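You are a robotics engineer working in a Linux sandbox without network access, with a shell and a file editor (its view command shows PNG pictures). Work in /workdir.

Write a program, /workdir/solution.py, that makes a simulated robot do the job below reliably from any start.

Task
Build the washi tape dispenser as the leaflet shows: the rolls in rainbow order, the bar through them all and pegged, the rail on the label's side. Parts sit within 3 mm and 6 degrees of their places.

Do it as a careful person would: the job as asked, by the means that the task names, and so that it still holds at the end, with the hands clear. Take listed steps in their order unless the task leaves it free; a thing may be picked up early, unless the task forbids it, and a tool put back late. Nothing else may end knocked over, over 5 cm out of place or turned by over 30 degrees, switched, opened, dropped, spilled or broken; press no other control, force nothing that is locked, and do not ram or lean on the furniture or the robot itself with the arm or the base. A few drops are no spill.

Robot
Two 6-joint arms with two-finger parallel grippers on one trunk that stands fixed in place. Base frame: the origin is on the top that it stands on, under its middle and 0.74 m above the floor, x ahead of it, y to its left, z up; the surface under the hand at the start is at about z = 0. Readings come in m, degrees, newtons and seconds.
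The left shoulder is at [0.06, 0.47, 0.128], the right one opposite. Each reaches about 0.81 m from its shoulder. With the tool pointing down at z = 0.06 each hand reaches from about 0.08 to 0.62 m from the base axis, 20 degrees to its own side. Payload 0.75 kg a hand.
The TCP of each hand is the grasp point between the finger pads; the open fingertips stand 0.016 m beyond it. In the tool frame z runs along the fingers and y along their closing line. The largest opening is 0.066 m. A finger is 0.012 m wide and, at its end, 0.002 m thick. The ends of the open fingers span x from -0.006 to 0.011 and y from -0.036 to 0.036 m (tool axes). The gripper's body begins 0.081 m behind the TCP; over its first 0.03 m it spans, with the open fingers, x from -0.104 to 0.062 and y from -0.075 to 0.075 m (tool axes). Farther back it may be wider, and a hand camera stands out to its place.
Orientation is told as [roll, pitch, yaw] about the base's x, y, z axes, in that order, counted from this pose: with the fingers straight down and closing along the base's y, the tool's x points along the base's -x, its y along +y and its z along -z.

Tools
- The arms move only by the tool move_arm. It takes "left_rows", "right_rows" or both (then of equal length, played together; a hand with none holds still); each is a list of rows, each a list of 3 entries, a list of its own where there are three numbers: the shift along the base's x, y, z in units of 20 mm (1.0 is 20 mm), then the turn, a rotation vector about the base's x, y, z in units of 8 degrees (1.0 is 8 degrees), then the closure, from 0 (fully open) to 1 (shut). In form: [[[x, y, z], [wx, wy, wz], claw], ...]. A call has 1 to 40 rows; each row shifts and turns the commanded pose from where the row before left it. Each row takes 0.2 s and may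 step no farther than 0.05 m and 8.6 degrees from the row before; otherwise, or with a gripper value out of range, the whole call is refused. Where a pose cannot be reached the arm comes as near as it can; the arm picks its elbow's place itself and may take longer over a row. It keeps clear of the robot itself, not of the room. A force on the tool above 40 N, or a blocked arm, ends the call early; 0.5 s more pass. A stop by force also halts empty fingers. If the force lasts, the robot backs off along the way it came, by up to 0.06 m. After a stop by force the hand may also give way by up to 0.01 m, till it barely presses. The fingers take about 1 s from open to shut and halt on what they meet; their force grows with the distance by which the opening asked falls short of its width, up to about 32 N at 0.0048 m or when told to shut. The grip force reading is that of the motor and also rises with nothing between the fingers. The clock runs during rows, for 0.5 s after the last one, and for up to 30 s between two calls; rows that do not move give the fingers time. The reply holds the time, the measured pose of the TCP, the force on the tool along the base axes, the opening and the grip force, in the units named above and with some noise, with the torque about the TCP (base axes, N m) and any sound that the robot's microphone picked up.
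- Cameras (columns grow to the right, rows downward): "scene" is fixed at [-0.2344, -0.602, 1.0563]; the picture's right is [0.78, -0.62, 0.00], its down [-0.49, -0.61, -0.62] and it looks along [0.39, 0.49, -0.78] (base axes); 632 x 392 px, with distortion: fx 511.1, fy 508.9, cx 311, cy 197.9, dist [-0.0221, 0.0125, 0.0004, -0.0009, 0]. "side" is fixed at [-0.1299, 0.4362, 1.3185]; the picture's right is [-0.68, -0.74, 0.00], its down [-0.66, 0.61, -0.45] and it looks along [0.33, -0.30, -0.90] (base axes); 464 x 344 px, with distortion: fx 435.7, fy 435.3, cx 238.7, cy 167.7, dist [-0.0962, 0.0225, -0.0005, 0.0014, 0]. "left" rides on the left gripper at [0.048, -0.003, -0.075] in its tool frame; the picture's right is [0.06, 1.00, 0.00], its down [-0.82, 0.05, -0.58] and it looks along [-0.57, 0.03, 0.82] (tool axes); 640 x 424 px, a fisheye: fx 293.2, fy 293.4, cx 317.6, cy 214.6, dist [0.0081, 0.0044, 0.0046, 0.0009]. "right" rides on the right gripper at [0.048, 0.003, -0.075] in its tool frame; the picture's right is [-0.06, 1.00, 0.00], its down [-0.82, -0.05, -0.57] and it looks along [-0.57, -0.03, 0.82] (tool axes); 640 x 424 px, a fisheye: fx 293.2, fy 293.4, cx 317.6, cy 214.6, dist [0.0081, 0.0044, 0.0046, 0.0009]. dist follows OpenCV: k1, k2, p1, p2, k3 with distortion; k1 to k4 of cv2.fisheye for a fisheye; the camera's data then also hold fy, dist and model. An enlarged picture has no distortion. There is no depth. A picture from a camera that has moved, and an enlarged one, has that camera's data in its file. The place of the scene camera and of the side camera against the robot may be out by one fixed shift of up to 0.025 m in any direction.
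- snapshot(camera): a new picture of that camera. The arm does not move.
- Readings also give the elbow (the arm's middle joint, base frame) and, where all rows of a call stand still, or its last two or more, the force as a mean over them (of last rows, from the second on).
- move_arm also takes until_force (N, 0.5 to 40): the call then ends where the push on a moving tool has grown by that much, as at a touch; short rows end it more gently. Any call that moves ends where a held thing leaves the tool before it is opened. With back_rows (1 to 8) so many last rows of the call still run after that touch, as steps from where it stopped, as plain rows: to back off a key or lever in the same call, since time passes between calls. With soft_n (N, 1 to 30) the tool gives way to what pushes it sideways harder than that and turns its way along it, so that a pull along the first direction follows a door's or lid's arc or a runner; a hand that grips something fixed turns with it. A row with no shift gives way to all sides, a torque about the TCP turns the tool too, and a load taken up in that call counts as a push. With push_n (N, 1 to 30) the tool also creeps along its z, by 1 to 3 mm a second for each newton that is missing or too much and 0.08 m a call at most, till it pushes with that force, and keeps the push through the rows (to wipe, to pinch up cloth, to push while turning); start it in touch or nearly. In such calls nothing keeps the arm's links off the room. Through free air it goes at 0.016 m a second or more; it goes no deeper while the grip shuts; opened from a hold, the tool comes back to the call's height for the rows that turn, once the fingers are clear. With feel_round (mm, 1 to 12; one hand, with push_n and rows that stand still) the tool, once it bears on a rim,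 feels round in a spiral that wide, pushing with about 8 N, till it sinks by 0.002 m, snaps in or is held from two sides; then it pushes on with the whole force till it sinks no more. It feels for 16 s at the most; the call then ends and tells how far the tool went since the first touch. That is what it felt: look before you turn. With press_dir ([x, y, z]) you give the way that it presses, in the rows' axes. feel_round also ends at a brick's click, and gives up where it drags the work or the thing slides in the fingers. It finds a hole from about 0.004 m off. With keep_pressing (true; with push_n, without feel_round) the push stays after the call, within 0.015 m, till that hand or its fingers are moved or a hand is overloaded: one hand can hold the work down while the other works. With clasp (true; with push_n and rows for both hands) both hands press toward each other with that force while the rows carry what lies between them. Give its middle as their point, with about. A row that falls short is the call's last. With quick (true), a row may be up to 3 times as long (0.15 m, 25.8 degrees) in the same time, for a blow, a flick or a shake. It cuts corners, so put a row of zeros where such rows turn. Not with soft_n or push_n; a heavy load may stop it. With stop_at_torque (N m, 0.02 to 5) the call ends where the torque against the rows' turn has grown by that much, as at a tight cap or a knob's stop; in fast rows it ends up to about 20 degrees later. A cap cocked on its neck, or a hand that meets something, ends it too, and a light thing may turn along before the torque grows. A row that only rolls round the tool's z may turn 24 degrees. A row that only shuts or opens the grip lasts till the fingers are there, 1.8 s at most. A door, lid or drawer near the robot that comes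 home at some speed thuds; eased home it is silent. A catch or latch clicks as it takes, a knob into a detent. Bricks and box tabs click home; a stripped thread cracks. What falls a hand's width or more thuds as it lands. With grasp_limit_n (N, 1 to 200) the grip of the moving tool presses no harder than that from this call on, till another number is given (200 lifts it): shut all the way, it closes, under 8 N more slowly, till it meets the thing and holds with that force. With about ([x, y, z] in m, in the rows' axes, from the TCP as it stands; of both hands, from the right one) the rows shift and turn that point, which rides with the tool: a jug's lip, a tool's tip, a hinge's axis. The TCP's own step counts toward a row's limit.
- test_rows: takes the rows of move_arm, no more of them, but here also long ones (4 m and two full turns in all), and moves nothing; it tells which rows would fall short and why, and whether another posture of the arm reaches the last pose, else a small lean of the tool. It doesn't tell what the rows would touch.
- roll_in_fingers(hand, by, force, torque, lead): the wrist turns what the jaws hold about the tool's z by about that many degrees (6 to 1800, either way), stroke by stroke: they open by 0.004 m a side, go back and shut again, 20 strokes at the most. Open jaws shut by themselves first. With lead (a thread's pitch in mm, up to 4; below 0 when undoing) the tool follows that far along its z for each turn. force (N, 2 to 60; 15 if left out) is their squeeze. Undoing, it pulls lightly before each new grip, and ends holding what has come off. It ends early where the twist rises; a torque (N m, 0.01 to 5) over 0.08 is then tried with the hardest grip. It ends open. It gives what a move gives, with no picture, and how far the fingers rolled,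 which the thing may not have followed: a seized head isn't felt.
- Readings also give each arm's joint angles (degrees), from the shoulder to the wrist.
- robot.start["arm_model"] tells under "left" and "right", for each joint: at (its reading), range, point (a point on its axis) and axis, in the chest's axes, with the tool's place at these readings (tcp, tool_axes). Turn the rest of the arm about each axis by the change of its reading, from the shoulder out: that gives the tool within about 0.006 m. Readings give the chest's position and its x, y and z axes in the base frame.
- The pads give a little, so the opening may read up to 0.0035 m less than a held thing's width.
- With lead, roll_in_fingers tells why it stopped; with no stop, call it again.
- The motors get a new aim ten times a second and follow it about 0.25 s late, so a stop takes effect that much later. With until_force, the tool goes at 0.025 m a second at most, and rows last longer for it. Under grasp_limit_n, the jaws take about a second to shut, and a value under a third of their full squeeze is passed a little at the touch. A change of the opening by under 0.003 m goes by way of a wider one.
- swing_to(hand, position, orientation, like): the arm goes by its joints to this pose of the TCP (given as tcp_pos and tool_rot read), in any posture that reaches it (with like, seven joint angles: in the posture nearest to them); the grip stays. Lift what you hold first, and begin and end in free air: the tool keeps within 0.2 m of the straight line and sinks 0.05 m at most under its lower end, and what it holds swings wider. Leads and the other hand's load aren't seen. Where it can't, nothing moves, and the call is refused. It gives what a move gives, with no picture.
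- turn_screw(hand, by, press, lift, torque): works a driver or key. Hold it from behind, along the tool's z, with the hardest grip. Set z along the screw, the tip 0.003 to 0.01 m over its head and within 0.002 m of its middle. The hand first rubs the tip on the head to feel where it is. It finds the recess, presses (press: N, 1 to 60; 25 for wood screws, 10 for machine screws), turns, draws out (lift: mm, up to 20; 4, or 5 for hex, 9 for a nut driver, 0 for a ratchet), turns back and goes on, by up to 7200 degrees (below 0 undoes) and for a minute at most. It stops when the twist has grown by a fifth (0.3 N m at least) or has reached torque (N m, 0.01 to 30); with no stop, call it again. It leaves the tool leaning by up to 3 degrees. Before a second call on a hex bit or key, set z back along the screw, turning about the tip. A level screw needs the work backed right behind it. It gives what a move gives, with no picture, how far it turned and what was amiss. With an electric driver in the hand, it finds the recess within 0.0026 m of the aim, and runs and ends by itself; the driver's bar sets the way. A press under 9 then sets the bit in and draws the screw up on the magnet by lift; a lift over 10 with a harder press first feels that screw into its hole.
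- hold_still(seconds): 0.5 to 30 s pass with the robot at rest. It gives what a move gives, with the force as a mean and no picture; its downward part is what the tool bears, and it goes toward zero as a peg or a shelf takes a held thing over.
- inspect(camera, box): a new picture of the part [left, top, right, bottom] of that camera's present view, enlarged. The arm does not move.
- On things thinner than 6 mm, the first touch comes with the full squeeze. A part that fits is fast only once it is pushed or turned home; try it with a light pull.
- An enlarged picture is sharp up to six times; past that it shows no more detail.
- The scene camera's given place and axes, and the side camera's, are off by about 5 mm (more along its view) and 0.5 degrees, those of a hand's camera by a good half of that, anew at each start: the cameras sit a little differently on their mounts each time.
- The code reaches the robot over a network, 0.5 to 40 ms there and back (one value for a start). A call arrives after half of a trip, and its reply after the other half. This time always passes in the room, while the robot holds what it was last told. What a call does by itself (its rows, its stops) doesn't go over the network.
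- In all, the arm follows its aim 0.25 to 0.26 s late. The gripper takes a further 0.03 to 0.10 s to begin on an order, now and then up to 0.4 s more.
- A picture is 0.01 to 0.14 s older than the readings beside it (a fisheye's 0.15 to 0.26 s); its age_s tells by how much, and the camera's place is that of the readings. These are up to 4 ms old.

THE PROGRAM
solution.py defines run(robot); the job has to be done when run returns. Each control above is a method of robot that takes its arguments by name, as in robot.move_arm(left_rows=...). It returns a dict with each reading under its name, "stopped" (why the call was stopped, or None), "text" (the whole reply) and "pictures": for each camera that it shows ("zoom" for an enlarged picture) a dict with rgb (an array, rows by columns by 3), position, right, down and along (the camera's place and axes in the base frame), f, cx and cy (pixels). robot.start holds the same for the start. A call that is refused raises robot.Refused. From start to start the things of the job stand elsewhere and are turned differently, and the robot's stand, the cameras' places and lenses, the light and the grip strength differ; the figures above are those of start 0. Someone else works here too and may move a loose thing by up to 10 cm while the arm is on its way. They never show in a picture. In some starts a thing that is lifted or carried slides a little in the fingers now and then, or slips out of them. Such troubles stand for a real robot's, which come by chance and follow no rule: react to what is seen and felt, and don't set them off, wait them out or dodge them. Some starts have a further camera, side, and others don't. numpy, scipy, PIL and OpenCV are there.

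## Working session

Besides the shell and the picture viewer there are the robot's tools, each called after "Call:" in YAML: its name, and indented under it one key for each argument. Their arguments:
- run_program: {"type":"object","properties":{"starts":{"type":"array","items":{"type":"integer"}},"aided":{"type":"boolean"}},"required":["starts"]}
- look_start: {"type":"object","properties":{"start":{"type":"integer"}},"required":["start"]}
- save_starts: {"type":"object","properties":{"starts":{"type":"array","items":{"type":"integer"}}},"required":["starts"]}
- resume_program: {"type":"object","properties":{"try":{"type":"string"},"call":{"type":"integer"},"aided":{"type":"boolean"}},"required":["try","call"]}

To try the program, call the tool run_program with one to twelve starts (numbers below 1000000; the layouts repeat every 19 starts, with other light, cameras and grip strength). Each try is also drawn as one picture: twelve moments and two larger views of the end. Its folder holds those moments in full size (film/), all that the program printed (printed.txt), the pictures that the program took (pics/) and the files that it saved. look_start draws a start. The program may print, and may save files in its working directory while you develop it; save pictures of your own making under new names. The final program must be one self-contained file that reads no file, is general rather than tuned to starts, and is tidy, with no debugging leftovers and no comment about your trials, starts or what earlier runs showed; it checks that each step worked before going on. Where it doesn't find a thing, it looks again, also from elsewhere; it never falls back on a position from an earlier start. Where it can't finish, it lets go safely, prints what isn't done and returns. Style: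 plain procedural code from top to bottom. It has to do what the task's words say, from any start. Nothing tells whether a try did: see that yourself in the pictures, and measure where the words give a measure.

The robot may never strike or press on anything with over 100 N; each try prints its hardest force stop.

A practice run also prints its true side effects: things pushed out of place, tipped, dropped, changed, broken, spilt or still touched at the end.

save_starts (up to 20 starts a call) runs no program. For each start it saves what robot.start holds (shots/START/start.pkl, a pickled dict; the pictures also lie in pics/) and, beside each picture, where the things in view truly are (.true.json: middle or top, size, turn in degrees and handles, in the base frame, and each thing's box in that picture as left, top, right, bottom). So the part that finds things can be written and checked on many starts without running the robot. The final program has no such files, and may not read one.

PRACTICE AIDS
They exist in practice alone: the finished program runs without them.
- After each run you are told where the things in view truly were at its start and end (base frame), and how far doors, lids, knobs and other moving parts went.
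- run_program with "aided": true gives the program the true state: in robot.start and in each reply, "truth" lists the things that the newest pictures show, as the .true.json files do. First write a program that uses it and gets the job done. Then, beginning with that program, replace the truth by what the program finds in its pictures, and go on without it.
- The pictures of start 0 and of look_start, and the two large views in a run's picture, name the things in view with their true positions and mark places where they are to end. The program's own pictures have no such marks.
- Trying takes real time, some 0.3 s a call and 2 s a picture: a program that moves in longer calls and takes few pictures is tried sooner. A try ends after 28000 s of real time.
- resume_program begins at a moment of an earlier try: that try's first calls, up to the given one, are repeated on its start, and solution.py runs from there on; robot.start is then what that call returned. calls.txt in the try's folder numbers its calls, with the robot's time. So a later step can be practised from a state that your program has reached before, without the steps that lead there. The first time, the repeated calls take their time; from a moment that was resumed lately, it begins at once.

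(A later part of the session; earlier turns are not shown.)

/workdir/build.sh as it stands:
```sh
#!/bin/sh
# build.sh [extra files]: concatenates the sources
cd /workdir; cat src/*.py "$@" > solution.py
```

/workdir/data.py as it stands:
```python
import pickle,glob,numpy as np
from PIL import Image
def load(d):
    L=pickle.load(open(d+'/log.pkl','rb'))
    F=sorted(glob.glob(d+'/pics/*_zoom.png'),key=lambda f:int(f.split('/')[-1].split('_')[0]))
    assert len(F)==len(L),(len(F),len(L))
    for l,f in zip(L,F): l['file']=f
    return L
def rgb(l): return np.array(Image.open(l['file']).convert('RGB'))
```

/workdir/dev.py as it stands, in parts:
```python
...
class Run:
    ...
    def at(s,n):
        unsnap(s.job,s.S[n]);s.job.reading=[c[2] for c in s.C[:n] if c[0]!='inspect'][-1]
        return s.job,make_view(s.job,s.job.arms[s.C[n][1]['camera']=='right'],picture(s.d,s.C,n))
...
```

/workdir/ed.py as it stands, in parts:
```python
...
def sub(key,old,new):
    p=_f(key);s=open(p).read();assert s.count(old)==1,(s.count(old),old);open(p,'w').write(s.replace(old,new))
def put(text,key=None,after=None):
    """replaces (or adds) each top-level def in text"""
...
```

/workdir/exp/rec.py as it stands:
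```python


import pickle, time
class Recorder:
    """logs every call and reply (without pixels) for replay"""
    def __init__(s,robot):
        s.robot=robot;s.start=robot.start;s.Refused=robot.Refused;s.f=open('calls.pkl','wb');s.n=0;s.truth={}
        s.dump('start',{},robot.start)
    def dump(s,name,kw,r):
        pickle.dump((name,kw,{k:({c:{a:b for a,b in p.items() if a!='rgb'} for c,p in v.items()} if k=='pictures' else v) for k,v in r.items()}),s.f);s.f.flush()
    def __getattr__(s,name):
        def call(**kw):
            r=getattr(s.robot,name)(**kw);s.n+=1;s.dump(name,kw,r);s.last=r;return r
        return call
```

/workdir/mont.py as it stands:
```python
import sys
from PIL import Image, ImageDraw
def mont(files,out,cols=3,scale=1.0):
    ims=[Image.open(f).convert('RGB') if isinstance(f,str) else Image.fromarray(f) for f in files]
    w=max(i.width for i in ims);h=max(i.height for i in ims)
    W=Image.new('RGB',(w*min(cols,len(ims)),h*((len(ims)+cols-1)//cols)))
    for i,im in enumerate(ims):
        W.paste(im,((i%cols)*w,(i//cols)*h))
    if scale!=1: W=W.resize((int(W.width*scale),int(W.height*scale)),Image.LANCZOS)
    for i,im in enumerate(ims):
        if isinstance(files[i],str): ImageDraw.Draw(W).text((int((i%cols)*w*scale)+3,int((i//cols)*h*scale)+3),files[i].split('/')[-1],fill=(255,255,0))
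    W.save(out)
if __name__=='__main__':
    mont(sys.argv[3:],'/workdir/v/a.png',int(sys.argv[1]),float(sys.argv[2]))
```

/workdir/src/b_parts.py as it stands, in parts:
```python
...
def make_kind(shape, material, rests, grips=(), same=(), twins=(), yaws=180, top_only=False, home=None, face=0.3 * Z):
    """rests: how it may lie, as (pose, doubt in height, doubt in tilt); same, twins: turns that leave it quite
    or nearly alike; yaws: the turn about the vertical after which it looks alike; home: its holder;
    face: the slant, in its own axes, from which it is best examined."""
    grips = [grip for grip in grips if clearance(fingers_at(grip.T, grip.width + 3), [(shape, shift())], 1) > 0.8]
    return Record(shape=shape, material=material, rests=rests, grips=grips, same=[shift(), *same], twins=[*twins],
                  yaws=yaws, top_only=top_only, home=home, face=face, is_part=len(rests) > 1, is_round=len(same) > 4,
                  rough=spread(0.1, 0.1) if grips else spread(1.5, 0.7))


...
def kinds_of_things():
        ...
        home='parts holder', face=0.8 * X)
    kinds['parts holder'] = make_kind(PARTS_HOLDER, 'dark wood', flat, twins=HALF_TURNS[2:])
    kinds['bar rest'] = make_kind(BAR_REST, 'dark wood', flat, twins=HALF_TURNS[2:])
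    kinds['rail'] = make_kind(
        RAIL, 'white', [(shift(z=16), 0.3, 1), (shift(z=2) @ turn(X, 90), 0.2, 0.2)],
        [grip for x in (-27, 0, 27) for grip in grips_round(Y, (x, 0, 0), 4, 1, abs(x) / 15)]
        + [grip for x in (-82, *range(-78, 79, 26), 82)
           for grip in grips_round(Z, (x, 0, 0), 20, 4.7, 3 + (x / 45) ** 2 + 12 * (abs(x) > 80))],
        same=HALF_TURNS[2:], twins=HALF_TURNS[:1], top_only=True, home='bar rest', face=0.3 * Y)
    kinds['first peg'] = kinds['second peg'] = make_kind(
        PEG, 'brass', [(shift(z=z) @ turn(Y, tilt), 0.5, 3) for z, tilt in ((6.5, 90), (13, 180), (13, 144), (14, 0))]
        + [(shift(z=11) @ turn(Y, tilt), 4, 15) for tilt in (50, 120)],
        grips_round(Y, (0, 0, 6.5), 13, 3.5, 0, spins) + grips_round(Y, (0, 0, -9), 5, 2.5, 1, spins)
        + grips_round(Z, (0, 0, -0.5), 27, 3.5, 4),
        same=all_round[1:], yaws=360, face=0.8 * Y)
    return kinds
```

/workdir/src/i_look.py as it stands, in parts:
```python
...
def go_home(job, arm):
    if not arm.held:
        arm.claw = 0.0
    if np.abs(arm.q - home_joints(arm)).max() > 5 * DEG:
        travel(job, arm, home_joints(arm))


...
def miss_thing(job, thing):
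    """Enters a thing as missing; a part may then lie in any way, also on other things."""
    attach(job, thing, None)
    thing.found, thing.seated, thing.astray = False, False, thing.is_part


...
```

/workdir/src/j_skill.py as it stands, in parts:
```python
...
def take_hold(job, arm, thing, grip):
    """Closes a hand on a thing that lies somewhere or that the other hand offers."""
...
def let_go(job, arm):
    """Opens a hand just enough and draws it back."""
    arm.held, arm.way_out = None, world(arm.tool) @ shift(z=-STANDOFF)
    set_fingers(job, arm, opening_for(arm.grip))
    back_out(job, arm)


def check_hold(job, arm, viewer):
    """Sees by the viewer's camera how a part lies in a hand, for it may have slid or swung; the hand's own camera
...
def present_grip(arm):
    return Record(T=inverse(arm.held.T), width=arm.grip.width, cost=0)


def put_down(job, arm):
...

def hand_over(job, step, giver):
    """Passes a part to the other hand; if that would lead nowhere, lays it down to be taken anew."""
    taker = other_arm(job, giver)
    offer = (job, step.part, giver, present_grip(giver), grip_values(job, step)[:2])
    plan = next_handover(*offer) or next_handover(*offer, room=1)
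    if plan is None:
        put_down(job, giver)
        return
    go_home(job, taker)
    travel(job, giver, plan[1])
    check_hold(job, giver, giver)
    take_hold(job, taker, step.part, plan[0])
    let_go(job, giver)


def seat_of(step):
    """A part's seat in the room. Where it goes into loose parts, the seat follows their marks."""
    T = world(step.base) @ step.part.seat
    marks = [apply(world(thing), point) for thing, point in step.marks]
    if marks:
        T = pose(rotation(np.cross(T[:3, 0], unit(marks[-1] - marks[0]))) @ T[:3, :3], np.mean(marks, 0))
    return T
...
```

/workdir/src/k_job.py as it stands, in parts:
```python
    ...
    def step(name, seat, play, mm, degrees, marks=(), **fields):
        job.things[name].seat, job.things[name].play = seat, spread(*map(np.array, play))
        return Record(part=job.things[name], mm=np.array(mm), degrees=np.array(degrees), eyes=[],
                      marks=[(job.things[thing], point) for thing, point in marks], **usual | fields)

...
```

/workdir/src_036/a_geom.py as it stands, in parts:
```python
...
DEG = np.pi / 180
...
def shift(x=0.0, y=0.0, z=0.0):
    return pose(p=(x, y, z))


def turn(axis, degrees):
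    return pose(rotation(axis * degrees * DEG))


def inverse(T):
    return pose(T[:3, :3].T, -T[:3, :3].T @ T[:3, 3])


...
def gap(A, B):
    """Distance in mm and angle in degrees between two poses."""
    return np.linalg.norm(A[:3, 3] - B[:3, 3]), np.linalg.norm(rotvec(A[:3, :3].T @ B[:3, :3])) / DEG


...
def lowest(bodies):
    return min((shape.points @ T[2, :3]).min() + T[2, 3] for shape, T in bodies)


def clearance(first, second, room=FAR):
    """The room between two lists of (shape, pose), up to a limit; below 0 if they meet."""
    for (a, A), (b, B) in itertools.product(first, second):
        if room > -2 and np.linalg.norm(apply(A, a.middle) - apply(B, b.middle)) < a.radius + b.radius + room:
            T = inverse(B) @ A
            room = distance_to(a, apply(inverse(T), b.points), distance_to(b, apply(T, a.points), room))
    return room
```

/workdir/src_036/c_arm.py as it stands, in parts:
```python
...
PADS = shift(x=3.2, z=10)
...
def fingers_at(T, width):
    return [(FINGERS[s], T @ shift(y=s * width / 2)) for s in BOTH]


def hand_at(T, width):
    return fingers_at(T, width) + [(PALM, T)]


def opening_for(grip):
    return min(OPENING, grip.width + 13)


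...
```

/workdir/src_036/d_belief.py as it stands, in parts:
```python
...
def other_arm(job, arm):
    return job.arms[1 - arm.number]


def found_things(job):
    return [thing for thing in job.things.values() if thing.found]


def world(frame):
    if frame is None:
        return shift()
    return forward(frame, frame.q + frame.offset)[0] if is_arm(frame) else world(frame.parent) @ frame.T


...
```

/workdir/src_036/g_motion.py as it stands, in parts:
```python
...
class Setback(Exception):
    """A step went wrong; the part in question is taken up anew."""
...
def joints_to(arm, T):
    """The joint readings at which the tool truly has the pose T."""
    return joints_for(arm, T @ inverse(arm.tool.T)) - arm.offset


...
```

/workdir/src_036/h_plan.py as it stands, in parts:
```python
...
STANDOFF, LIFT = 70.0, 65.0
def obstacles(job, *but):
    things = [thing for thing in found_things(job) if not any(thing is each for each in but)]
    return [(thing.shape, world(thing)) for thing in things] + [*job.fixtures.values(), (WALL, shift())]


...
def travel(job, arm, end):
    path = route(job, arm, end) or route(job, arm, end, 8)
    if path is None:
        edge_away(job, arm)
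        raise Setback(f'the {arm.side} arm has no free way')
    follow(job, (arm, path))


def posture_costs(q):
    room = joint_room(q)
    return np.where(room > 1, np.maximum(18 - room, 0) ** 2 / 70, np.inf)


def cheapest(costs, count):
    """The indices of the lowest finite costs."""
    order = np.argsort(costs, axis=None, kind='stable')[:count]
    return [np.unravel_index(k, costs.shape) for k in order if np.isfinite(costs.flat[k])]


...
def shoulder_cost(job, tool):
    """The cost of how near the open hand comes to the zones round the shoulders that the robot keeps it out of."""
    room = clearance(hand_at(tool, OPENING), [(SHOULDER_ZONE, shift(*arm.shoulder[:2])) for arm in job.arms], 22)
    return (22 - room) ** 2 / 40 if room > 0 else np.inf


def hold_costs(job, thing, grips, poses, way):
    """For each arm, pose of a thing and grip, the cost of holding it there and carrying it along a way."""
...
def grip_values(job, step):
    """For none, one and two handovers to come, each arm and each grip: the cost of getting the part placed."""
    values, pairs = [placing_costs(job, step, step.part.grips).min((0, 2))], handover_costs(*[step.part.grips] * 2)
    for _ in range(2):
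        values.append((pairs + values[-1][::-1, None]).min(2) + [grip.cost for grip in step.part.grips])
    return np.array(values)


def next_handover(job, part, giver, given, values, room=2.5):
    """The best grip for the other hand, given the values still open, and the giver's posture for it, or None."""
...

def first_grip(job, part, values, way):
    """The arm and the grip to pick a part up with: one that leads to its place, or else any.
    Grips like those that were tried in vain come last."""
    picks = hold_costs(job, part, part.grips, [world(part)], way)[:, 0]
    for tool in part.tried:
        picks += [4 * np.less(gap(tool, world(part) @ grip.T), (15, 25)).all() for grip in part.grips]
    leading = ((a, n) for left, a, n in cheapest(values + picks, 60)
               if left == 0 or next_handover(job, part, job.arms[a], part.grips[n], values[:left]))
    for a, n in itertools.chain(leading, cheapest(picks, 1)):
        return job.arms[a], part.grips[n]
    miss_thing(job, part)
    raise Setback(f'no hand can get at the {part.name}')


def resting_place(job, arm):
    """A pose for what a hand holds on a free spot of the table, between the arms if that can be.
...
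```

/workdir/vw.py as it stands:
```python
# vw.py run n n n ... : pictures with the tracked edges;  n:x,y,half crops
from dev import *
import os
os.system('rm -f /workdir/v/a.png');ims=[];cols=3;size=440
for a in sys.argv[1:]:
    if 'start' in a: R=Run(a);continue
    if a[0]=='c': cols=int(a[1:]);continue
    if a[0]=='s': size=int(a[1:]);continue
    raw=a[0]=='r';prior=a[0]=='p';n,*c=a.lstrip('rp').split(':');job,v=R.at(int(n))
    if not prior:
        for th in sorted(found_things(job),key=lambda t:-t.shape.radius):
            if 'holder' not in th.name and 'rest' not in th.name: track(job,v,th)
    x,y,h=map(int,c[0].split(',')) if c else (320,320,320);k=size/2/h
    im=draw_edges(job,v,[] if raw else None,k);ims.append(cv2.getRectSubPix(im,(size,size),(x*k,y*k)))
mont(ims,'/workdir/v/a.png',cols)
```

```bash
cd /workdir && head -30 runs/038_start218/log.txt | cut -c1-200; cat > t_218.py <<'E'
from dev import *
R=Run('038_start218');job,v=R.at(45)
part=[t for t in job.things.values()] if isinstance(job.things,dict) else job.things
part=[t for t in part if t.name=='rail'][0]
print(world(part)); print('lowest',lowest([(part.shape,world(part))]))
for t in found_things(job): print(t.name,world(t)[:3,3],clearance([(t.shape,world(t))],[(part.shape,world(part))]))
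others=obstacles(job,part);floor=min(lowest([(part.shape,world(part))]),0)
for g in part.grips:
    T=world(part)@g.T
    lean=np.degrees(np.arccos(-T[2,2]))
    if lean<45 and abs(T[2,1])<0.6:
        f=fingers_at(T,opening_for(g))+fingers_at(T,g.width)
        qs=[joints_to(a,np.array([T,shift(z=65)@T,T@shift(z=-70)])) for a in job.arms]
        print(g.T[:3,3],g.width,'lean %.0f low %.1f near %.1f'%(lean,lowest(f),clearance(f,others,8)),[posture_costs(q).max().round(1) for q in qs],shoulder_cost(job,T))
E
./py t_218.py | head -120; ./py vw.py 038_start218 42 45 c2 s600
```

```text
   3  1163 mount rail
   3  1163  search rail
   9  1174   see roll holder r6:- r9:s0.90 c0.91 L345 d1.4/0.2
   9  1174   see parts holder r6:- r9:-
   9  1174   see base r6:- r9:s0.76 c0.58 L162 d1.2/1.2
   9  1174   see bar rest r6:s0.84 c0.80 L626 d0.9/0.2 r9:s0.81 c0.76 L622 d1.1/0.4
   9  1174   find -> rail [ 254.9 -296.     3.9] z[ 0.8 -0.5 -0.3] 
  12  1177  see rail r12:s0.94 c0.97 L361 d1.2/0.3
  15  1180  see rail r15:s0.94 c0.99 L357 d0.4/0.5
  15  1180  grip_values -> [ inf  0.4  6.1  inf  inf 10.2] 
  15  1180   SETBACK no hand can get at the rail
  18  1187 mount rail
  18  1187  search rail
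  24  1194   see roll holder r21:- r24:s0.90 c0.93 L140 d2.5/0.4
  24  1194   see parts holder r21:- r24:-
  24  1194   see base r21:s0.63 c0.46 L377 d2.2/0.2 r24:s0.79 c0.62 L328 d0.5/0.4
  24  1194   see bar rest r21:s0.87 c0.85 L485 d0.7/0.4 r24:s0.73 c0.51 L622 d0.8/0.7
  24  1194   find -> rail [ 255.2 -296.4    4.3] z[ 0.8 -0.5 -0.3] 
  27  1198  see rail r27:s0.94 c0.95 L360 d0.5/0.1
  30  1201  see rail r30:s0.94 c0.98 L358 d0.3/0.6
  30  1201  grip_values -> [ inf  0.4  6.1  inf  inf 10.2] 
  30  1201   SETBACK no hand can get at the rail
  33  1205 mount rail
  33  1205  search rail
  39  1212   see roll holder r36:- r39:s0.90 c0.92 L129 d1.8/0.3
  39  1212   see parts holder r36:- r39:-
  39  1212   see base r36:s0.64 c0.48 L424 d1.5/0.3 r39:s0.79 c0.64 L320 d0.8/0.3
  39  1212   see bar rest r36:s0.86 c0.85 L467 d0.9/0.4 r39:s0.74 c0.54 L622 d0.4/0.6
  39  1212   find -> rail [ 255.1 -296.3    4.2] z[ 0.8 -0.5 -0.3] 
  42  1216  see rail r42:s0.94 c0.97 L358 d0.7/0.1
[[  -0.53   -0.23    0.82  255.1 ]
 [  -0.85    0.14   -0.51 -296.26]
 [   0.     -0.96   -0.27    4.42]
 [   0.      0.      0.      1.  ]]
lowest -0.38506266691146074
base [ 438.46 -284.84    1.44] 30.0
red roll [ 450.31 -237.77   34.77] 30.0
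orange roll [ 447.01 -256.37   34.6 ] 30.0
yellow roll [ 441.39 -275.54   34.38] 30.0
green roll [ 436.28 -293.4    34.41] 30.0
blue roll [ 430.48 -312.33   34.53] 30.0
violet roll [ 424.94 -331.1    34.89] 30.0
roll holder [249.34  93.44  -0.05] 30.0
bar [ 438.45 -284.72   38.45] 30.0
first cheek [ 455.96 -221.24   37.68] 30.0
second cheek [ 421.1  -348.48   38.07] 30.0
parts holder [353.6  107.25  -0.08] 30.0
bar rest [ 199.43 -268.89   -0.01] -0.28313244025272155
rail [ 255.1  -296.26    4.42] -2.6867397195928788e-14
first peg [ 459.18 -208.38   42.12] 30.0
second peg [ 416.33 -362.58   42.64] 30.0
[-86.58 -14.33   0.  ] 20 lean 34 low -4.3 near 8.0 [np.float64(inf), np.float64(2.0)] 0.0
[-92.12 -11.13  -0.  ] 20 lean 34 low -4.0 near 8.0 [np.float64(inf), np.float64(0.0)] 0.0
[-82.71 -15.03   0.  ] 20 lean 22 low -3.2 near 8.0 [np.float64(inf), np.float64(1.2)] 0.0
[-88.9  -13.37  -0.  ] 20 lean 22 low -3.0 near 8.0 [np.float64(inf), np.float64(0.0)] 0.0
[-78.8 -14.7   0. ] 20 lean 16 low -1.9 near 7.7 [np.float64(inf), np.float64(0.3)] 0.0
[-85.2 -14.7  -0. ] 20 lean 16 low -1.9 near 7.6 [np.float64(inf), np.float64(0.0)] 0.0
[-75.1  -13.37   0.  ] 20 lean 22 low -3.0 near 6.7 [np.float64(inf), np.float64(0.0)] 0.0
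[-81.29 -15.03  -0.  ] 20 lean 22 low -3.2 near 6.9 [np.float64(inf), np.float64(0.0)] 0.0
[-71.88 -11.13   0.  ] 20 lean 33 low -3.9 near 6.0 [np.float64(inf), np.float64(0.1)] 0.0
[-77.42 -14.33  -0.  ] 20 lean 33 low -4.3 near 6.0 [np.float64(inf), np.float64(0.1)] 0.0
[-82.58 -14.33   0.  ] 20 lean 34 low -4.3 near 8.0 [np.float64(inf), np.float64(2.0)] 0.0
[-88.12 -11.13  -0.  ] 20 lean 34 low -3.9 near 8.0 [np.float64(inf), np.float64(0.0)] 0.0
[-78.71 -15.03   0.  ] 20 lean 22 low -3.2 near 8.0 [np.float64(inf), np.float64(1.2)] 0.0
[-84.9  -13.37  -0.  ] 20 lean 22 low -3.0 near 7.9 [np.float64(inf), np.float64(0.0)] 0.0
[-74.8 -14.7   0. ] 20 lean 16 low -1.9 near 7.2 [np.float64(inf), np.float64(0.2)] 0.0
[-81.2 -14.7  -0. ] 20 lean 16 low -1.9 near 7.2 [np.float64(inf), np.float64(0.0)] 0.0
[-71.1  -13.37   0.  ] 20 lean 22 low -3.0 near 6.6 [np.float64(inf), np.float64(0.0)] 0.0
[-77.29 -15.03  -0.  ] 20 lean 22 low -3.2 near 6.6 [np.float64(inf), np.float64(0.0)] 0.0
[-67.88 -11.13   0.  ] 20 lean 33 low -3.9 near 5.5 [np.float64(inf), np.float64(0.1)] 0.0
[-73.42 -14.33  -0.  ] 20 lean 33 low -4.3 near 5.5 [np.float64(inf), np.float64(0.0)] 0.0
[-56.58 -14.33   0.  ] 20 lean 34 low -4.3 near 4.7 [np.float64(inf), np.float64(1.6)] 0.0
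[-62.12 -11.13  -0.  ] 20 lean 34 low -3.9 near 4.7 [np.float64(inf), np.float64(0.0)] 0.0
[-52.71 -15.03   0.  ] 20 lean 22 low -3.1 near 5.2 [np.float64(inf), np.float64(0.8)] 0.0
[-58.9  -13.37  -0.  ] 20 lean 22 low -2.9 near 5.1 [np.float64(inf), np.float64(0.0)] 0.0
[-48.8 -14.7   0. ] 20 lean 16 low -1.8 near 4.8 [np.float64(inf), np.float64(0.1)] 0.0
[-55.2 -14.7  -0. ] 20 lean 16 low -1.8 near 4.7 [np.float64(inf), np.float64(0.0)] 0.0
[-45.1  -13.37   0.  ] 20 lean 22 low -2.9 near 4.1 [np.float64(inf), np.float64(0.0)] 0.0
[-51.29 -15.03  -0.  ] 20 lean 22 low -3.1 near 4.0 [np.float64(inf), np.float64(0.0)] 0.0
[-41.88 -11.13   0.  ] 20 lean 33 low -3.9 near 3.3 [np.float64(inf), np.float64(0.0)] 0.0
[-47.42 -14.33  -0.  ] 20 lean 33 low -4.3 near 3.4 [np.float64(inf), np.float64(0.0)] 0.0
[-30.58 -14.33   0.  ] 20 lean 34 low -4.2 near 1.9 [np.float64(inf), np.float64(1.3)] 0.0
[-36.12 -11.13  -0.  ] 20 lean 34 low -3.8 near 2.0 [np.float64(inf), np.float64(0.0)] 0.0
[-26.71 -15.03   0.  ] 20 lean 22 low -3.1 near 2.4 [np.float64(inf), np.float64(0.5)] 0.0
[-32.9  -13.37  -0.  ] 20 lean 22 low -2.9 near 2.4 [np.float64(inf), np.float64(0.0)] 0.0
[-22.8 -14.7   0. ] 20 lean 16 low -1.8 near 2.0 [np.float64(inf), np.float64(0.0)] 0.0
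[-29.2 -14.7  -0. ] 20 lean 16 low -1.8 near 2.0 [np.float64(inf), np.float64(0.0)] 0.0
[-19.1  -13.37   0.  ] 20 lean 22 low -2.9 near 1.7 [np.float64(inf), np.float64(0.0)] 0.0
[-25.29 -15.03  -0.  ] 20 lean 22 low -3.1 near 1.5 [np.float64(inf), np.float64(0.0)] 0.0
[-15.88 -11.13   0.  ] 20 lean 33 low -3.8 near 1.2 [np.float64(inf), np.float64(0.0)] 4.713503321099868
[-21.42 -14.33  -0.  ] 20 lean 33 low -4.2 near 1.1 [np.float64(inf), np.float64(0.0)] 0.0
[ -4.58 -14.33   0.  ] 20 lean 34 low -4.2 near -0.4 [np.float64(inf), np.float64(1.0)] 0.0
[-10.12 -11.13  -0.  ] 20 lean 34 low -3.8 near -0.0 [np.float64(inf), np.float64(0.0)] 0.0
[ -0.71 -15.03   0.  ] 20 lean 22 low -3.0 near 0.5 [np.float64(inf), np.float64(0.3)] 0.0
[ -6.9  -13.37  -0.  ] 20 lean 22 low -2.8 near 0.7 [np.float64(inf), np.float64(0.0)] 0.0
[  3.2 -14.7   0. ] 20 lean 16 low -1.7 near 1.6 [np.float64(inf), np.float64(0.0)] 0.0
[ -3.2 -14.7  -0. ] 20 lean 16 low -1.7 near 1.6 [np.float64(inf), np.float64(0.0)] 0.0
[  6.9  -13.37   0.  ] 20 lean 22 low -2.8 near 0.5 [np.float64(inf), np.float64(0.0)] 1.0153482767661495
[  0.71 -15.03  -0.  ] 20 lean 22 low -3.0 near 0.3 [np.float64(inf), np.float64(0.0)] 0.0
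[ 10.12 -11.13   0.  ] 20 lean 33 low -3.8 near -0.2 [np.float64(inf), np.float64(0.0)] inf
[  4.58 -14.33  -0.  ] 20 lean 33 low -4.1 near -0.6 [np.float64(inf), np.float64(0.0)] 0.0
[ 21.42 -14.33   0.  ] 20 lean 34 low -4.1 near -0.8 [np.float64(inf), np.float64(0.7)] 0.0
[ 15.88 -11.13  -0.  ] 20 lean 34 low -3.7 near -0.4 [np.float64(inf), np.float64(0.0)] 0.0
[ 25.29 -15.03   0.  ] 20 lean 22 low -3.0 near 0.4 [np.float64(inf), np.float64(0.1)] 0.0
[ 19.1  -13.37  -0.  ] 20 lean 22 low -2.8 near 0.6 [np.float64(inf), np.float64(0.0)] 0.0
[ 29.2 -14.7   0. ] 20 lean 16 low -1.7 near 1.7 [np.float64(inf), np.float64(0.0)] 0.0
[ 22.8 -14.7  -0. ] 20 lean 16 low -1.7 near 1.7 [np.float64(inf), np.float64(0.0)] 0.0
[ 32.9  -13.37   0.  ] 20 lean 22 low -2.8 near 0.6 [np.float64(inf), np.float64(0.0)] 11.127392963800173
[ 26.71 -15.03  -0.  ] 20 lean 22 low -3.0 near 0.4 [np.float64(inf), np.float64(0.0)] 0.0
[ 36.12 -11.13   0.  ] 20 lean 33 low -3.7 near -0.4 [np.float64(inf), np.float64(0.3)] inf
[ 30.58 -14.33  -0.  ] 20 lean 33 low -4.1 near -0.8 [np.float64(inf), np.float64(0.2)] 0.08578035078847188
[ 47.42 -14.33   0.  ] 20 lean 34 low -4.1 near -0.8 [np.float64(inf), np.float64(0.5)] 0.0
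[ 41.88 -11.13  -0.  ] 20 lean 34 low -3.7 near -0.8 [np.float64(inf), np.float64(0.0)] 0.0
[ 51.29 -15.03   0.  ] 20 lean 22 low -2.9 near -0.4 [np.float64(inf), np.float64(0.0)] 0.0
[ 45.1  -13.37  -0.  ] 20 lean 22 low -2.7 near -0.4 [np.float64(inf), np.float64(0.0)] 0.0
[ 55.2 -14.7   0. ] 20 lean 16 low -1.6 near 0.2 [np.float64(inf), np.float64(0.0)] 0.0
[ 48.8 -14.7  -0. ] 20 lean 16 low -1.6 near 0.1 [np.float64(inf), np.float64(0.0)] 0.0
[ 58.9  -13.37   0.  ] 20 lean 22 low -2.7 near -0.7 [np.float64(inf), np.float64(0.0)] inf
[ 52.71 -15.03  -0.  ] 20 lean 22 low -2.9 near -0.9 [np.float64(inf), np.float64(0.0)] 0.0
[ 62.12 -11.13   0.  ] 20 lean 33 low -3.7 near -1.4 [np.float64(inf), np.float64(0.9)] inf
[ 56.58 -14.33  -0.  ] 20 lean 33 low -4.0 near -1.6 [np.float64(inf), np.float64(0.7)] 5.987752889633443
[ 73.42 -14.33   0.  ] 20 lean 34 low -4.0 near 0.8 [np.float64(inf), np.float64(0.2)] 0.0
[ 67.88 -11.13  -0.  ] 20 lean 34 low -3.6 near 0.9 [np.float64(inf), np.float64(0.0)] 0.0
[ 77.29 -15.03   0.  ] 20 lean 22 low -2.9 near 1.3 [np.float64(inf), np.float64(0.0)] 0.0
[ 71.1  -13.37  -0.  ] 20 lean 22 low -2.7 near 1.4 [np.float64(inf), np.float64(0.0)] 0.0
[ 81.2 -14.7   0. ] 20 lean 16 low -1.6 near 1.5 [np.float64(inf), np.float64(0.0)] 0.0
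[ 74.8 -14.7  -0. ] 20 lean 16 low -1.6 near 1.9 [np.float64(inf), np.float64(0.0)] 0.004843623637211194
[ 84.9  -13.37   0.  ] 20 lean 22 low -2.7 near 1.6 [np.float64(inf), np.float64(0.1)] inf
[ 78.71 -15.03  -0.  ] 20 lean 22 low -2.9 near 2.3 [np.float64(inf), np.float64(0.0)] 6.638193986093874
[ 88.12 -11.13   0.  ] 20 lean 33 low -3.6 near 2.7 [np.float64(inf), np.float64(1.5)] inf
[ 82.58 -14.33  -0.  ] 20 lean 33 low -4.0 near 2.6 [np.float64(inf), np.float64(1.3)] inf
[ 77.42 -14.33   0.  ] 20 lean 34 low -4.0 near 2.7 [np.float64(inf), np.float64(0.2)] 0.0
[ 71.88 -11.13  -0.  ] 20 lean 34 low -3.6 near 2.6 [np.float64(inf), np.float64(0.0)] 0.0
[ 81.29 -15.03   0.  ] 20 lean 22 low -2.9 near 4.0 [np.float64(inf), np.float64(0.0)] 0.0
[ 75.1  -13.37  -0.  ] 20 lean 22 low -2.7 near 4.1 [np.float64(inf), np.float64(0.0)] 0.0
[ 85.2 -14.7   0. ] 20 lean 16 low -1.6 near 4.6 [np.float64(inf), np.float64(0.0)] 0.0
[ 78.8 -14.7  -0. ] 20 lean 16 low -1.6 near 4.9 [np.float64(inf), np.float64(0.0)] 0.4928765596301433
[ 88.9  -13.37   0.  ] 20 lean 22 low -2.6 near 4.8 [np.float64(inf), np.float64(0.1)] inf
[ 82.71 -15.03  -0.  ] 20 lean 22 low -2.8 near 5.5 [np.float64(inf), np.float64(0.1)] 8.405448746784163
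[ 92.12 -11.13   0.  ] 20 lean 33 low -3.6 near 5.1 [np.float64(inf), np.float64(1.6)] inf
[ 86.58 -14.33  -0.  ] 20 lean 33 low -4.0 near 5.7 [np.float64(inf), np.float64(1.4)] inf
```

View /workdir/v/a.png

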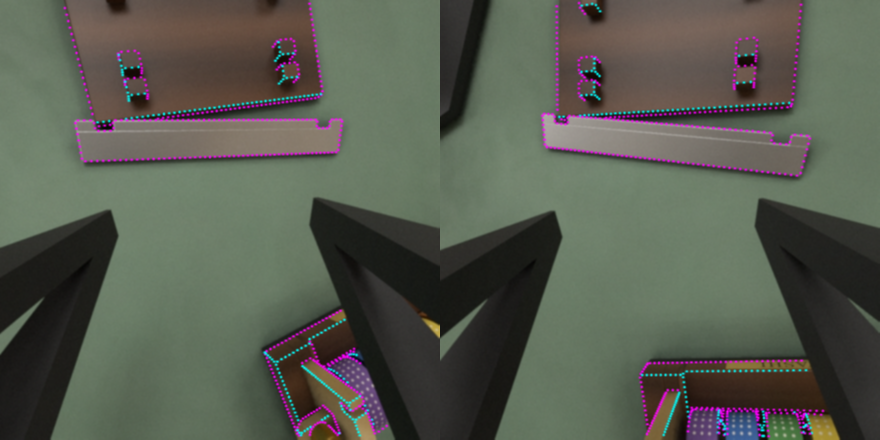

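```bash
cd /workdir && cat > e1.py <<'E'
from ed import *
put('''
def levelled(part, grip):
    """A grip on a part that lies askew, turned about its lower pad so that it closes more nearly level."""
    slope = np.arcsin(np.clip((world(part) @ grip.T)[2, 1], -0.45, 0.45)) / DEG
    pivot = PADS @ shift(y=-np.sign(slope) * grip.width / 2)
    return Record(T=grip.T @ pivot @ turn(X, slope) @ inverse(pivot), width=grip.width, cost=grip.cost)
''',after='next_handover')
put('''
def first_grip(job, part, values, way):
    """The arm and the grip to pick a part up with: one that leads to its place, or else any.
    Grips like those that were tried in vain come last."""
    for grips in (part.grips, [levelled(part, grip) for grip in part.grips]):
        picks = hold_costs(job, part, grips, [world(part)], way)[:, 0]
        for tool in part.tried:
            picks += [4 * np.less(gap(tool, world(part) @ grip.T), (15, 25)).all() for grip in grips]
        leading = ((a, n) for left, a, n in cheapest(values + picks, 60)
                   if left == 0 or next_handover(job, part, job.arms[a], grips[n], values[:left]))
        for a, n in itertools.chain(leading, cheapest(picks, 1)):
            return job.arms[a], grips[n]
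    miss_thing(job, part)
    raise Setback(f'no hand can get at the {part.name}')
''')
E
python3 e1.py; cat > t_218.py <<'E'
from dev import *
R=Run('038_start218')
for n in (15,45,120):
    job,v=R.at(n);part=job.things['rail'];step=R.steps[-1]
    t=time.time();arm,g=first_grip(job,part,grip_values(job,step),Z*LIFT);T=world(part)@g.T
    f=fingers_at(T,opening_for(g))+fingers_at(T,g.width)
    print(arm.side,g.T[:3,3],T[2],lowest(f),clearance(f,obstacles(job,part)),time.time()-t)
E
./py t_218.py; cat exp/r1.py exp/r2.py
```

```text
right [55.2  11.64 -2.32] [ 0.    0.   -1.   16.01] 0.00914853025750162 2.206112745402521 0.34253597259521484
right [-55.2  -11.61  -2.34] [ 0.    0.   -1.   16.12] 0.11347702844690133 2.2857063819879073 0.33989834785461426
right [-55.2  -11.54  -2.38] [ 0.    0.   -1.   16.18] 0.1725397379190987 2.2444720117445005 0.36025261878967285


def run(robot):
    try:
        job,steps=resumed(robot);base=job.things['base']
        base.T=MOVE@base.T
        loosen(job,base,level_doubt(base,(1,1,0.1),(0.1,0.1,0.7)))
        for a in job.arms: reset_aim(job,a);a.claw=0.;a.way_out=None
        prepare(job)
        for work in 3*[*((mount,s) for s in steps),(look_over,steps),(centre_bar,steps[9:11])]:
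            if not persist(job,*work): break
        persist(job,clear_hands);print([s.part.seated for s in steps])
    except Exception: print(traceback.format_exc()[-700:])
MOVE=shift(-3,-1)
def prepare(job): miss_thing(job,job.things['rail'])
```

```bash
cd /workdir && ./build.sh exp/rec.py exp/dbg.py exp/res.py exp/r1.py exp/r2.py && wc -l solution.py
```

```text
2312 solution.py
```

Call:
resume_program:
  try: "036_start218"
  call: 887
  aided: true

```text
start 218: the program ran to its end; ended at 1371 s after 151 calls; force stops 0; side effects: none; picture: runs/039_start218/film.png
truly, at the start (base frame, m): dispenser base middle [0.433, -0.29, 0.015], turned -106.0 degrees; dotted tape roll middle [0.246, 0.065, 0.029], turned 179.0 degrees; dotted tape roll middle [0.249, 0.215, 0.029], turned 179.0 degrees; dotted tape roll middle [0.244, -0.035, 0.029], turned 179.0 degrees; dotted tape roll middle [0.247, 0.115, 0.029], turned 179.0 degrees; dotted tape roll middle [0.245, 0.015, 0.029], turned 179.0 degrees; dotted tape roll middle [0.248, 0.165, 0.029], turned 179.0 degrees; end cheek middle [0.356, 0.177, 0.035], turned -95.0 degrees; lock peg middle [0.113, 0.003, 0.006], turned 98.0 degrees; end cheek middle [0.351, 0.122, 0.035], turned -95.0 degrees; lock peg middle [0.318, -0.237, 0.006], turned -156.0 degrees; spindle bar middle [0.172, -0.261, 0.018], turned -115.0 degrees; notched rail middle [0.218, -0.283, 0.016], turned -115.0 degrees; parts holder middle [0.35, 0.102, 0.011], turned -95.0 degrees; roll holder middle [0.245, 0.09, 0.007], turned -91.0 degrees; bar rest middle [0.195, -0.272, 0.007], turned -115.0 degrees
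truly, at the end (base frame, m): dispenser base middle [0.433, -0.289, 0.015], turned -105.0 degrees; dotted tape roll middle [0.446, -0.243, 0.033], turned 166.0 degrees; dotted tape roll middle [0.441, -0.261, 0.033], turned 165.0 degrees; dotted tape roll middle [0.436, -0.28, 0.033], turned -15.0 degrees; dotted tape roll middle [0.431, -0.298, 0.033], turned 165.0 degrees; dotted tape roll middle [0.426, -0.317, 0.033], turned 166.0 degrees; dotted tape roll middle [0.419, -0.335, 0.033], turned -15.0 degrees; end cheek middle [0.416, -0.353, 0.037], turned -105.0 degrees; lock peg middle [0.413, -0.367, 0.041], turned 84.0 degrees; end cheek middle [0.45, -0.226, 0.037], turned -105.0 degrees; lock peg middle [0.453, -0.214, 0.041], turned -4.0 degrees; spindle bar middle [0.433, -0.291, 0.038], turned -105.0 degrees; notched rail middle [0.259, -0.126, 0.002], turned 180.0 degrees; bar rest middle [0.195, -0.272, 0.007], turned -116.0 degrees; parts holder middle [0.35, 0.103, 0.011], turned -95.0 degrees; roll holder middle [0.247, 0.089, 0.007], turned -91.0 degrees
the left hand does not see the rail as it was offered
the left hand does not see the rail as it was offered
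the left hand does not see the rail as it was offered
the left hand does not see the rail as it was offered
the left hand does not see the rail as it was offered
the left hand does not see the rail as it was offered
the left hand does not see the rail as it was offered
the left hand does not see the rail as it was offered
[True, True, True, True, True, True, True, True, True, True, True, False]
```

```bash
cd /workdir && head -70 runs/039_start218/log.txt | cut -c1-200; python3 ed.py track is_good is_sure grip_doubt choose_twin find
```

```text
   3  1163 mount rail
   3  1163  search rail
   9  1174   see roll holder r6:- r9:s0.90 c0.91 L333 d2.2/0.3
   9  1174   see parts holder r6:- r9:-
   9  1174   see base r6:- r9:s0.71 c0.55 L150 d1.2/1.3
   9  1174   see bar rest r6:s0.85 c0.81 L626 d0.9/0.3 r9:s0.81 c0.75 L622 d0.9/0.5
   9  1174   find -> rail [ 255.1 -296.3    4. ] z[ 0.8 -0.5 -0.3] 
  12  1177  see rail r12:s0.94 c0.98 L361 d0.7/0.3
  15  1180  see rail r15:s0.94 c0.99 L357 d0.5/0.5
  15  1180  grip_values -> [ inf  0.4  6.1  inf  inf 10.2] 
  15  1180  first_grip ->  
  15  1180  take_hold right rail pad[-52.   -1.9   0.4] z[0.  1.  0.3] y[ 0.   0.3 -1. ] q[ 45.6  17.8 115.4  -4.4  48.  -12.8]
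  18  1185   see rail r18:s0.94 c0.98 L205 d0.2/0.3
  18  1185   see bar rest r18:s0.84 c0.69 L231 d0.2/0.4
  19  1187   slide -> [-0.4 -0.2 -0.8 -0.1 -0.1 -0.2] 
  21  1188   see rail r21:s0.94 c0.97 L175 d0.4/0.5
  22  1189   slide -> [-0.7  0.1 -0.8 -0.1  0.1 -0. ] 
  23  1190  take_hold -> width 19.0 
  24  1192  slide -> [-0.   0.8 -0.  -0.   0.  -0.1] 
  26  1193   see rail r26:s0.82 c0.92 L151 d4.0/1.2
  26  1193  check_hold -> w19.0 off[ 3.4 -0.5  1.   0.1 -0.1  1.1] 
  26  1193  grip_values -> [ inf  0.4  6.1  inf  inf 10.2] 
  29  1198   see rail r29:s0.76 c0.83 L153 d1.1/0.7
  29  1198  check_hold -> w19.0 off[ 3.4 -0.5  0.6  0.1  0.5  1. ] 
  29  1198  take_hold left rail pad[ 1.   0.  -0.3] z[-1.   0.   0.3] y[0. 1. 0.] q[-61.5  28.3  83.5 -42.3  34.6 -50.9]
  32  1203   see rail l32:-
  34  1204    see rail l34:-
  34  1204   check_hold -> w19.0 off[ 3.4 -0.5  0.6  0.1  0.5  1. ] 
  34  1204   SETBACK the left hand does not see the rail as it was offered
  39  1214 mount rail
  41  1214   see rail r41:s0.82 c0.87 L151 d0.4/0.4
  41  1214  check_hold -> w19.0 off[ 3.5 -0.5  0.6  0.1  0.1  0.9] 
  41  1214  grip_values -> [ inf  0.4  6.1  inf  inf 10.2] 
  44  1219   see rail r44:s0.76 c0.87 L153 d1.0/0.7
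  44  1219  check_hold -> w19.0 off[ 3.4 -0.5  0.3  0.1  0.8  0.8] 
  44  1219  take_hold left rail pad[ 1.   0.  -0.3] z[-1.   0.   0.3] y[0. 1. 0.] q[-61.   28.7  83.5 -44.2  35.3 -48.9]
  47  1224   see rail l47:-
  49  1225    see rail l49:-
  49  1225   check_hold -> w19.0 off[ 3.4 -0.5  0.3  0.1  0.8  0.8] 
  49  1225   SETBACK the left hand does not see the rail as it was offered
  54  1234 mount rail
  56  1235   see rail r56:s0.80 c0.84 L150 d0.3/0.4
  56  1235  check_hold -> w19.0 off[ 3.4 -0.6  0.3  0.1  0.4  0.7] 
  56  1235  grip_values -> [ inf  0.4  6.1  inf  inf 10.2] 
  59  1240   see rail r59:s0.76 c0.84 L153 d0.4/0.5
  59  1240  check_hold -> w19.0 off[ 3.2 -0.6  0.3  0.2 -0.   0.5] 
  59  1240  take_hold left rail pad[ 1.   0.  -0.3] z[-1.   0.   0.3] y[0. 1. 0.] q[-61.5  27.8  85.7 -45.8  32.9 -47.1]
  62  1244   see rail l62:-
  64  1246    see rail l64:-
  64  1246   check_hold -> w19.0 off[ 3.2 -0.6  0.3  0.2 -0.   0.5] 
  64  1246   SETBACK the left hand does not see the rail as it was offered
  69  1255 mount rail
  71  1256   see rail r71:s0.81 c0.88 L154 d0.1/0.1
  71  1256  check_hold -> w19.0 off[ 3.2 -0.6  0.4  0.2 -0.   0.5] 
  71  1256  grip_values -> [ inf  0.4  6.1  inf  inf 10.2] 
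  74  1260   see rail r74:s0.75 c0.81 L155 d0.5/0.3
  74  1260  check_hold -> w19.0 off[ 3.  -0.6  0.2  0.2  0.2  0.4] 
  74  1260  take_hold left rail pad[ 1.   0.  -0.3] z[-1.   0.   0.3] y[0. 1. 0.] q[-61.6  28.6  84.3 -44.3  34.  -48.9]
  77  1265   see rail l77:-
  79  1266    see rail l79:-
  79  1266   check_hold -> w19.0 off[ 3.  -0.6  0.2  0.2  0.2  0.4] 
  79  1266   SETBACK the left hand does not see the rail as it was offered
  84  1275 mount rail
  86  1276   see rail r86:s0.81 c0.85 L156 d0.3/0.3
  86  1276  check_hold -> w19.0 off[ 3.  -0.6  0.2  0.2 -0.1  0.4] 
  86  1276  grip_values -> [ inf  0.4  6.1  inf  inf 10.2] 
  89  1281   see rail r89:s0.75 c0.79 L156 d0.2/0.2
  89  1281  check_hold -> w19.0 off[ 2.9 -0.6  0.1  0.3 -0.1  0.2] 
  89  1281  take_hold left rail pad[ 1.   0.  -0.3] z[-1.   0.   0.3] y[0. 1. 0.] q[-61.5  28.6  84.1 -44.8  33.8 -48.5]
  92  1286   see rail l92:-
def track(job, view, thing):
    """Corrects a thing's pose from a view if it fits well. Returns the fit, or None if the view can't tell."""
    T, H = relative(job, thing, view.arm.camera)
    if not in_frame(view, apply(T, thing.shape.points)).any():
        return None
    blockers, best, (usual, worst) = blockers_of(job, view, thing), None, slacks_of(job, thing)
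    size = thing.shape.radius if thing.parent is None else min(thing.shape.radius, 32)
    for slack, farthest in [(usual, 80)] + [(usual, 12)] * thing.is_part + [(worst, 80)]:
        fit = fit_edges(job, view, thing, T, H @ job.cov @ H.T + slack, blockers, farthest)
        if fit is None or fit.length < max(0.8 * size, 1.3 * np.median(thing.shape.high - thing.shape.low) - 4):
            break
        fit.slack = slack
        best = fit if best is None or is_better(fit, best) else best
        if best.strain < 20 and (is_good(best) and best.support > 0.85 or best.length < 1.5 * size):
            break
    if is_good(best):
        loosen(job, thing, best.slack)
        absorb(job, H, best, thing.rough)
        if thing.seated:
            draw_to_seat(job, thing)
        return best
    return best if best is not None and best.length > 2 * thing.shape.radius else None

def is_good(fit):
    return fit is not None and fit.support > 0.55 and fit.colour > 0.22 + 1.4 * max(0.72 - fit.support, 0)

def is_sure(part, fits):
    """Whether some fit is beyond doubt. A peg needs a closer one, as its head looks much alike however it lies."""
    return any(is_good(fit) and fit.support > (0.77 if part.shape is PEG else 0.63) for fit in fits)

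def grip_doubt(arm, thing, mm, degrees):
    """A doubt about the axes of the pads. No view tells how a thing leans of which only the top counts,
    so that is taken to lie flat against the pads."""
    return doubt_in(world(arm.tool) @ PADS, thing, mm, np.multiply(degrees, (0.1 if thing.top_only else 1, 1, 1)))

def choose_twin(job, views, thing):
    """Settles which way round a nearly symmetric thing lies. Says whether that is sure."""
    votes = np.r_[8.0 * thing.top_only, np.zeros(len(thing.twins))]
    for view in views if thing.twins else []:
        recall(job, view)
        if is_good(track(job, view, thing)):
            fits = rival_fits(job, view, thing)
            if all(fits):
                votes += [fit.evidence for fit in fits]
    turn_over(job, thing, [shift(), *thing.twins][np.argmax(votes)])
    return len(votes) < 3 or np.ptp(np.sort(votes)[-2:]) > 15

def find(job, views, thing):
    """Looks for a thing in some views and enters it into the filter. True if it was found."""
    tries = []
    for view in views:
        recall(job, view)
        tries += [guess for guess in guesses(job, view, thing) if guess.score > 0.3]
    tries = sorted(tries, key=lambda guess: -guess.score * odds_of(job, thing, guess))
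    tries = tries[:3 + (2 + thing.astray) * len(thing.rests)]
    if thing.astray:
        tries += [Record(T=T, view=view, rest=thing.rests[0], outline=min(2 * thing.shape.radius, 50))
                  for T in (world(thing), world(job.things['base']) @ thing.seat) for view in views]
    before = best = saved_belief(job)
    most = thing.shape.radius / 2
    for guess in tries:
        evidence = odds_of(job, thing, guess) * assume(job, views, thing, guess)
        if evidence > most:
            most, best = evidence, saved_belief(job)
        restore_belief(job, before)
    restore_belief(job, best)
    thing.found, thing.known = best is not before, False
    if thing.found:
        choose_twin(job, views, thing)
    take_reading(job, job.reading)
    return thing.found
```

```bash
cd /workdir && ./py vw.py 039_start218 21 26 29 32 34 47 c3 s440; ls runs/039_start218/film
```

```text
00_1159s.png
01_1159s.png
02_1223s.png
03_1223s.png
04_1223s.png
05_1288s.png
06_1288s.png
07_1356s.png
08_1356s.png
09_1356s.png
10_1371s.png
11_1371s.png
```

View /workdir/v/a.png

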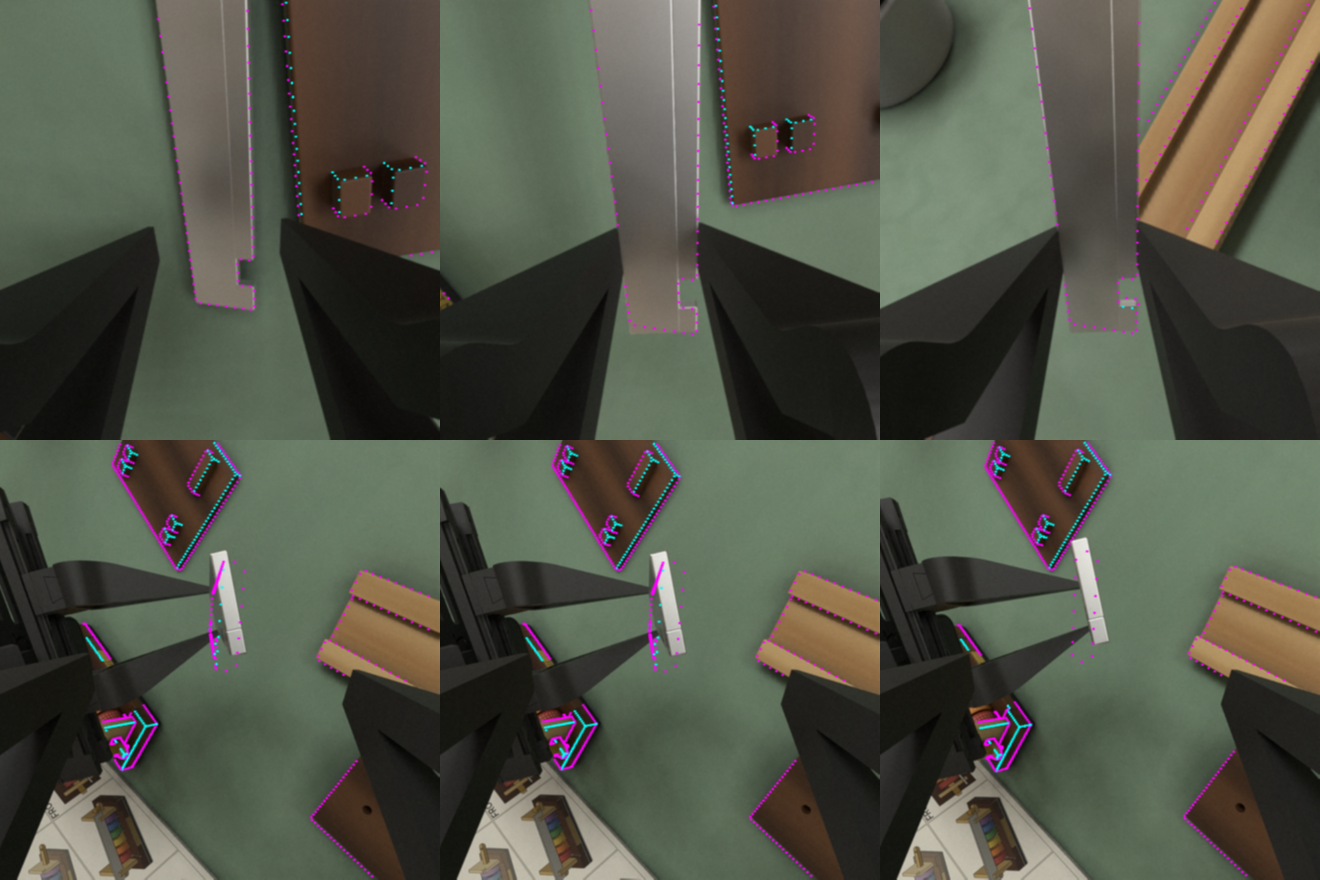

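```bash
cd /workdir && python3 ed.py hand_at fingers_at gap && cat > e1.py <<'E'
from ed import *
sub('b',"clearance(fingers_at(grip.T, grip.width + 3), [(shape, shift())], 1) > 0.8]","clearance(hand_at(grip.T, grip.width + 3), [(shape, shift())], 1) > 0.8]")
sub('b',"""home='bar rest', face=0.3 * Y)
""","""home='bar rest', face=0.3 * Y)
    for grip in kinds['rail'].grips:
        camera_looks_along = abs(grip.T[0, 2]) > 0.8
        grip.cost += 6 * camera_looks_along
""")
put('''
def hand_over(job, step, giver):
    """Passes a part to the other hand; if that would lead nowhere, lays it down to be taken anew.
    A side from which the part did not show is avoided from then on."""
    part, taker = step.part, other_arm(job, giver)
    offer = (job, part, giver, present_grip(giver), grip_values(job, step)[:2])
    plan = next_handover(*offer) or next_handover(*offer, room=1)
    if plan is None:
        put_down(job, giver)
        return
    go_home(job, taker)
    travel(job, giver, plan[1])
    check_hold(job, giver, giver)
    try:
        take_hold(job, taker, part, plan[0])
    except Setback:
        for grip in [] if part.known else part.grips:
            grip.cost += 1.5 * (gap(grip.T, plan[0].T)[1] < 20)
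        raise
    let_go(job, giver)
''')
E
cp -r src src_039; python3 e1.py; cat > t_g.py <<'E'
from dev import *
t=time.time();k=kinds_of_things();print({n:len(v.grips) for n,v in k.items()},time.time()-t)
E
SRC=src_039 ./py t_g.py; ./py t_g.py; cat > t_218.py <<'E'
from dev import *
R=Run('039_start218')
job,v=R.at(26);part=job.things['rail'];step=R.steps[-1];giver=job.arms[1]
vals=grip_values(job,step)[:2]
g,q=next_handover(job,part,giver,present_grip(giver),vals);print(g.T,g.width,g.cost)
g,q=next_handover(job,part,job.arms[0],g,vals);print(g.T,g.width,g.cost)
E
./py t_218.py
```

```text
def hand_at(T, width):
    return fingers_at(T, width) + [(PALM, T)]

def fingers_at(T, width):
    return [(FINGERS[s], T @ shift(y=s * width / 2)) for s in BOTH]

def gap(A, B):
    """Distance in mm and angle in degrees between two poses."""
    return np.linalg.norm(A[:3, 3] - B[:3, 3]), np.linalg.norm(rotvec(A[:3, :3].T @ B[:3, :3])) / DEG

{'base': 16, 'red roll': 1200, 'orange roll': 1200, 'yellow roll': 1200, 'green roll': 1200, 'blue roll': 1200, 'violet roll': 1200, 'roll holder': 0, 'bar': 576, 'first cheek': 144, 'second cheek': 144, 'parts holder': 0, 'bar rest': 0, 'rail': 576, 'first peg': 936, 'second peg': 936} 0.6540045738220215
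{'base': 16, 'red roll': 1200, 'orange roll': 1200, 'yellow roll': 1200, 'green roll': 1200, 'blue roll': 1200, 'violet roll': 1200, 'roll holder': 0, 'bar': 456, 'first cheek': 144, 'second cheek': 144, 'parts holder': 0, 'bar rest': 0, 'rail': 484, 'first peg': 936, 'second peg': 936} 0.7334804534912109
[[  0.71   0.    -0.71  32.52]
 [  0.     1.     0.     0.  ]
 [  0.71   0.     0.71 -10.04]
 [  0.     0.     0.     1.  ]] 4 1.8
[[-0.97  0.   -0.26  5.94]
 [ 0.    1.    0.    0.  ]
 [ 0.26  0.   -0.97  9.8 ]
 [ 0.    0.    0.    1.  ]] 4 0.0
```

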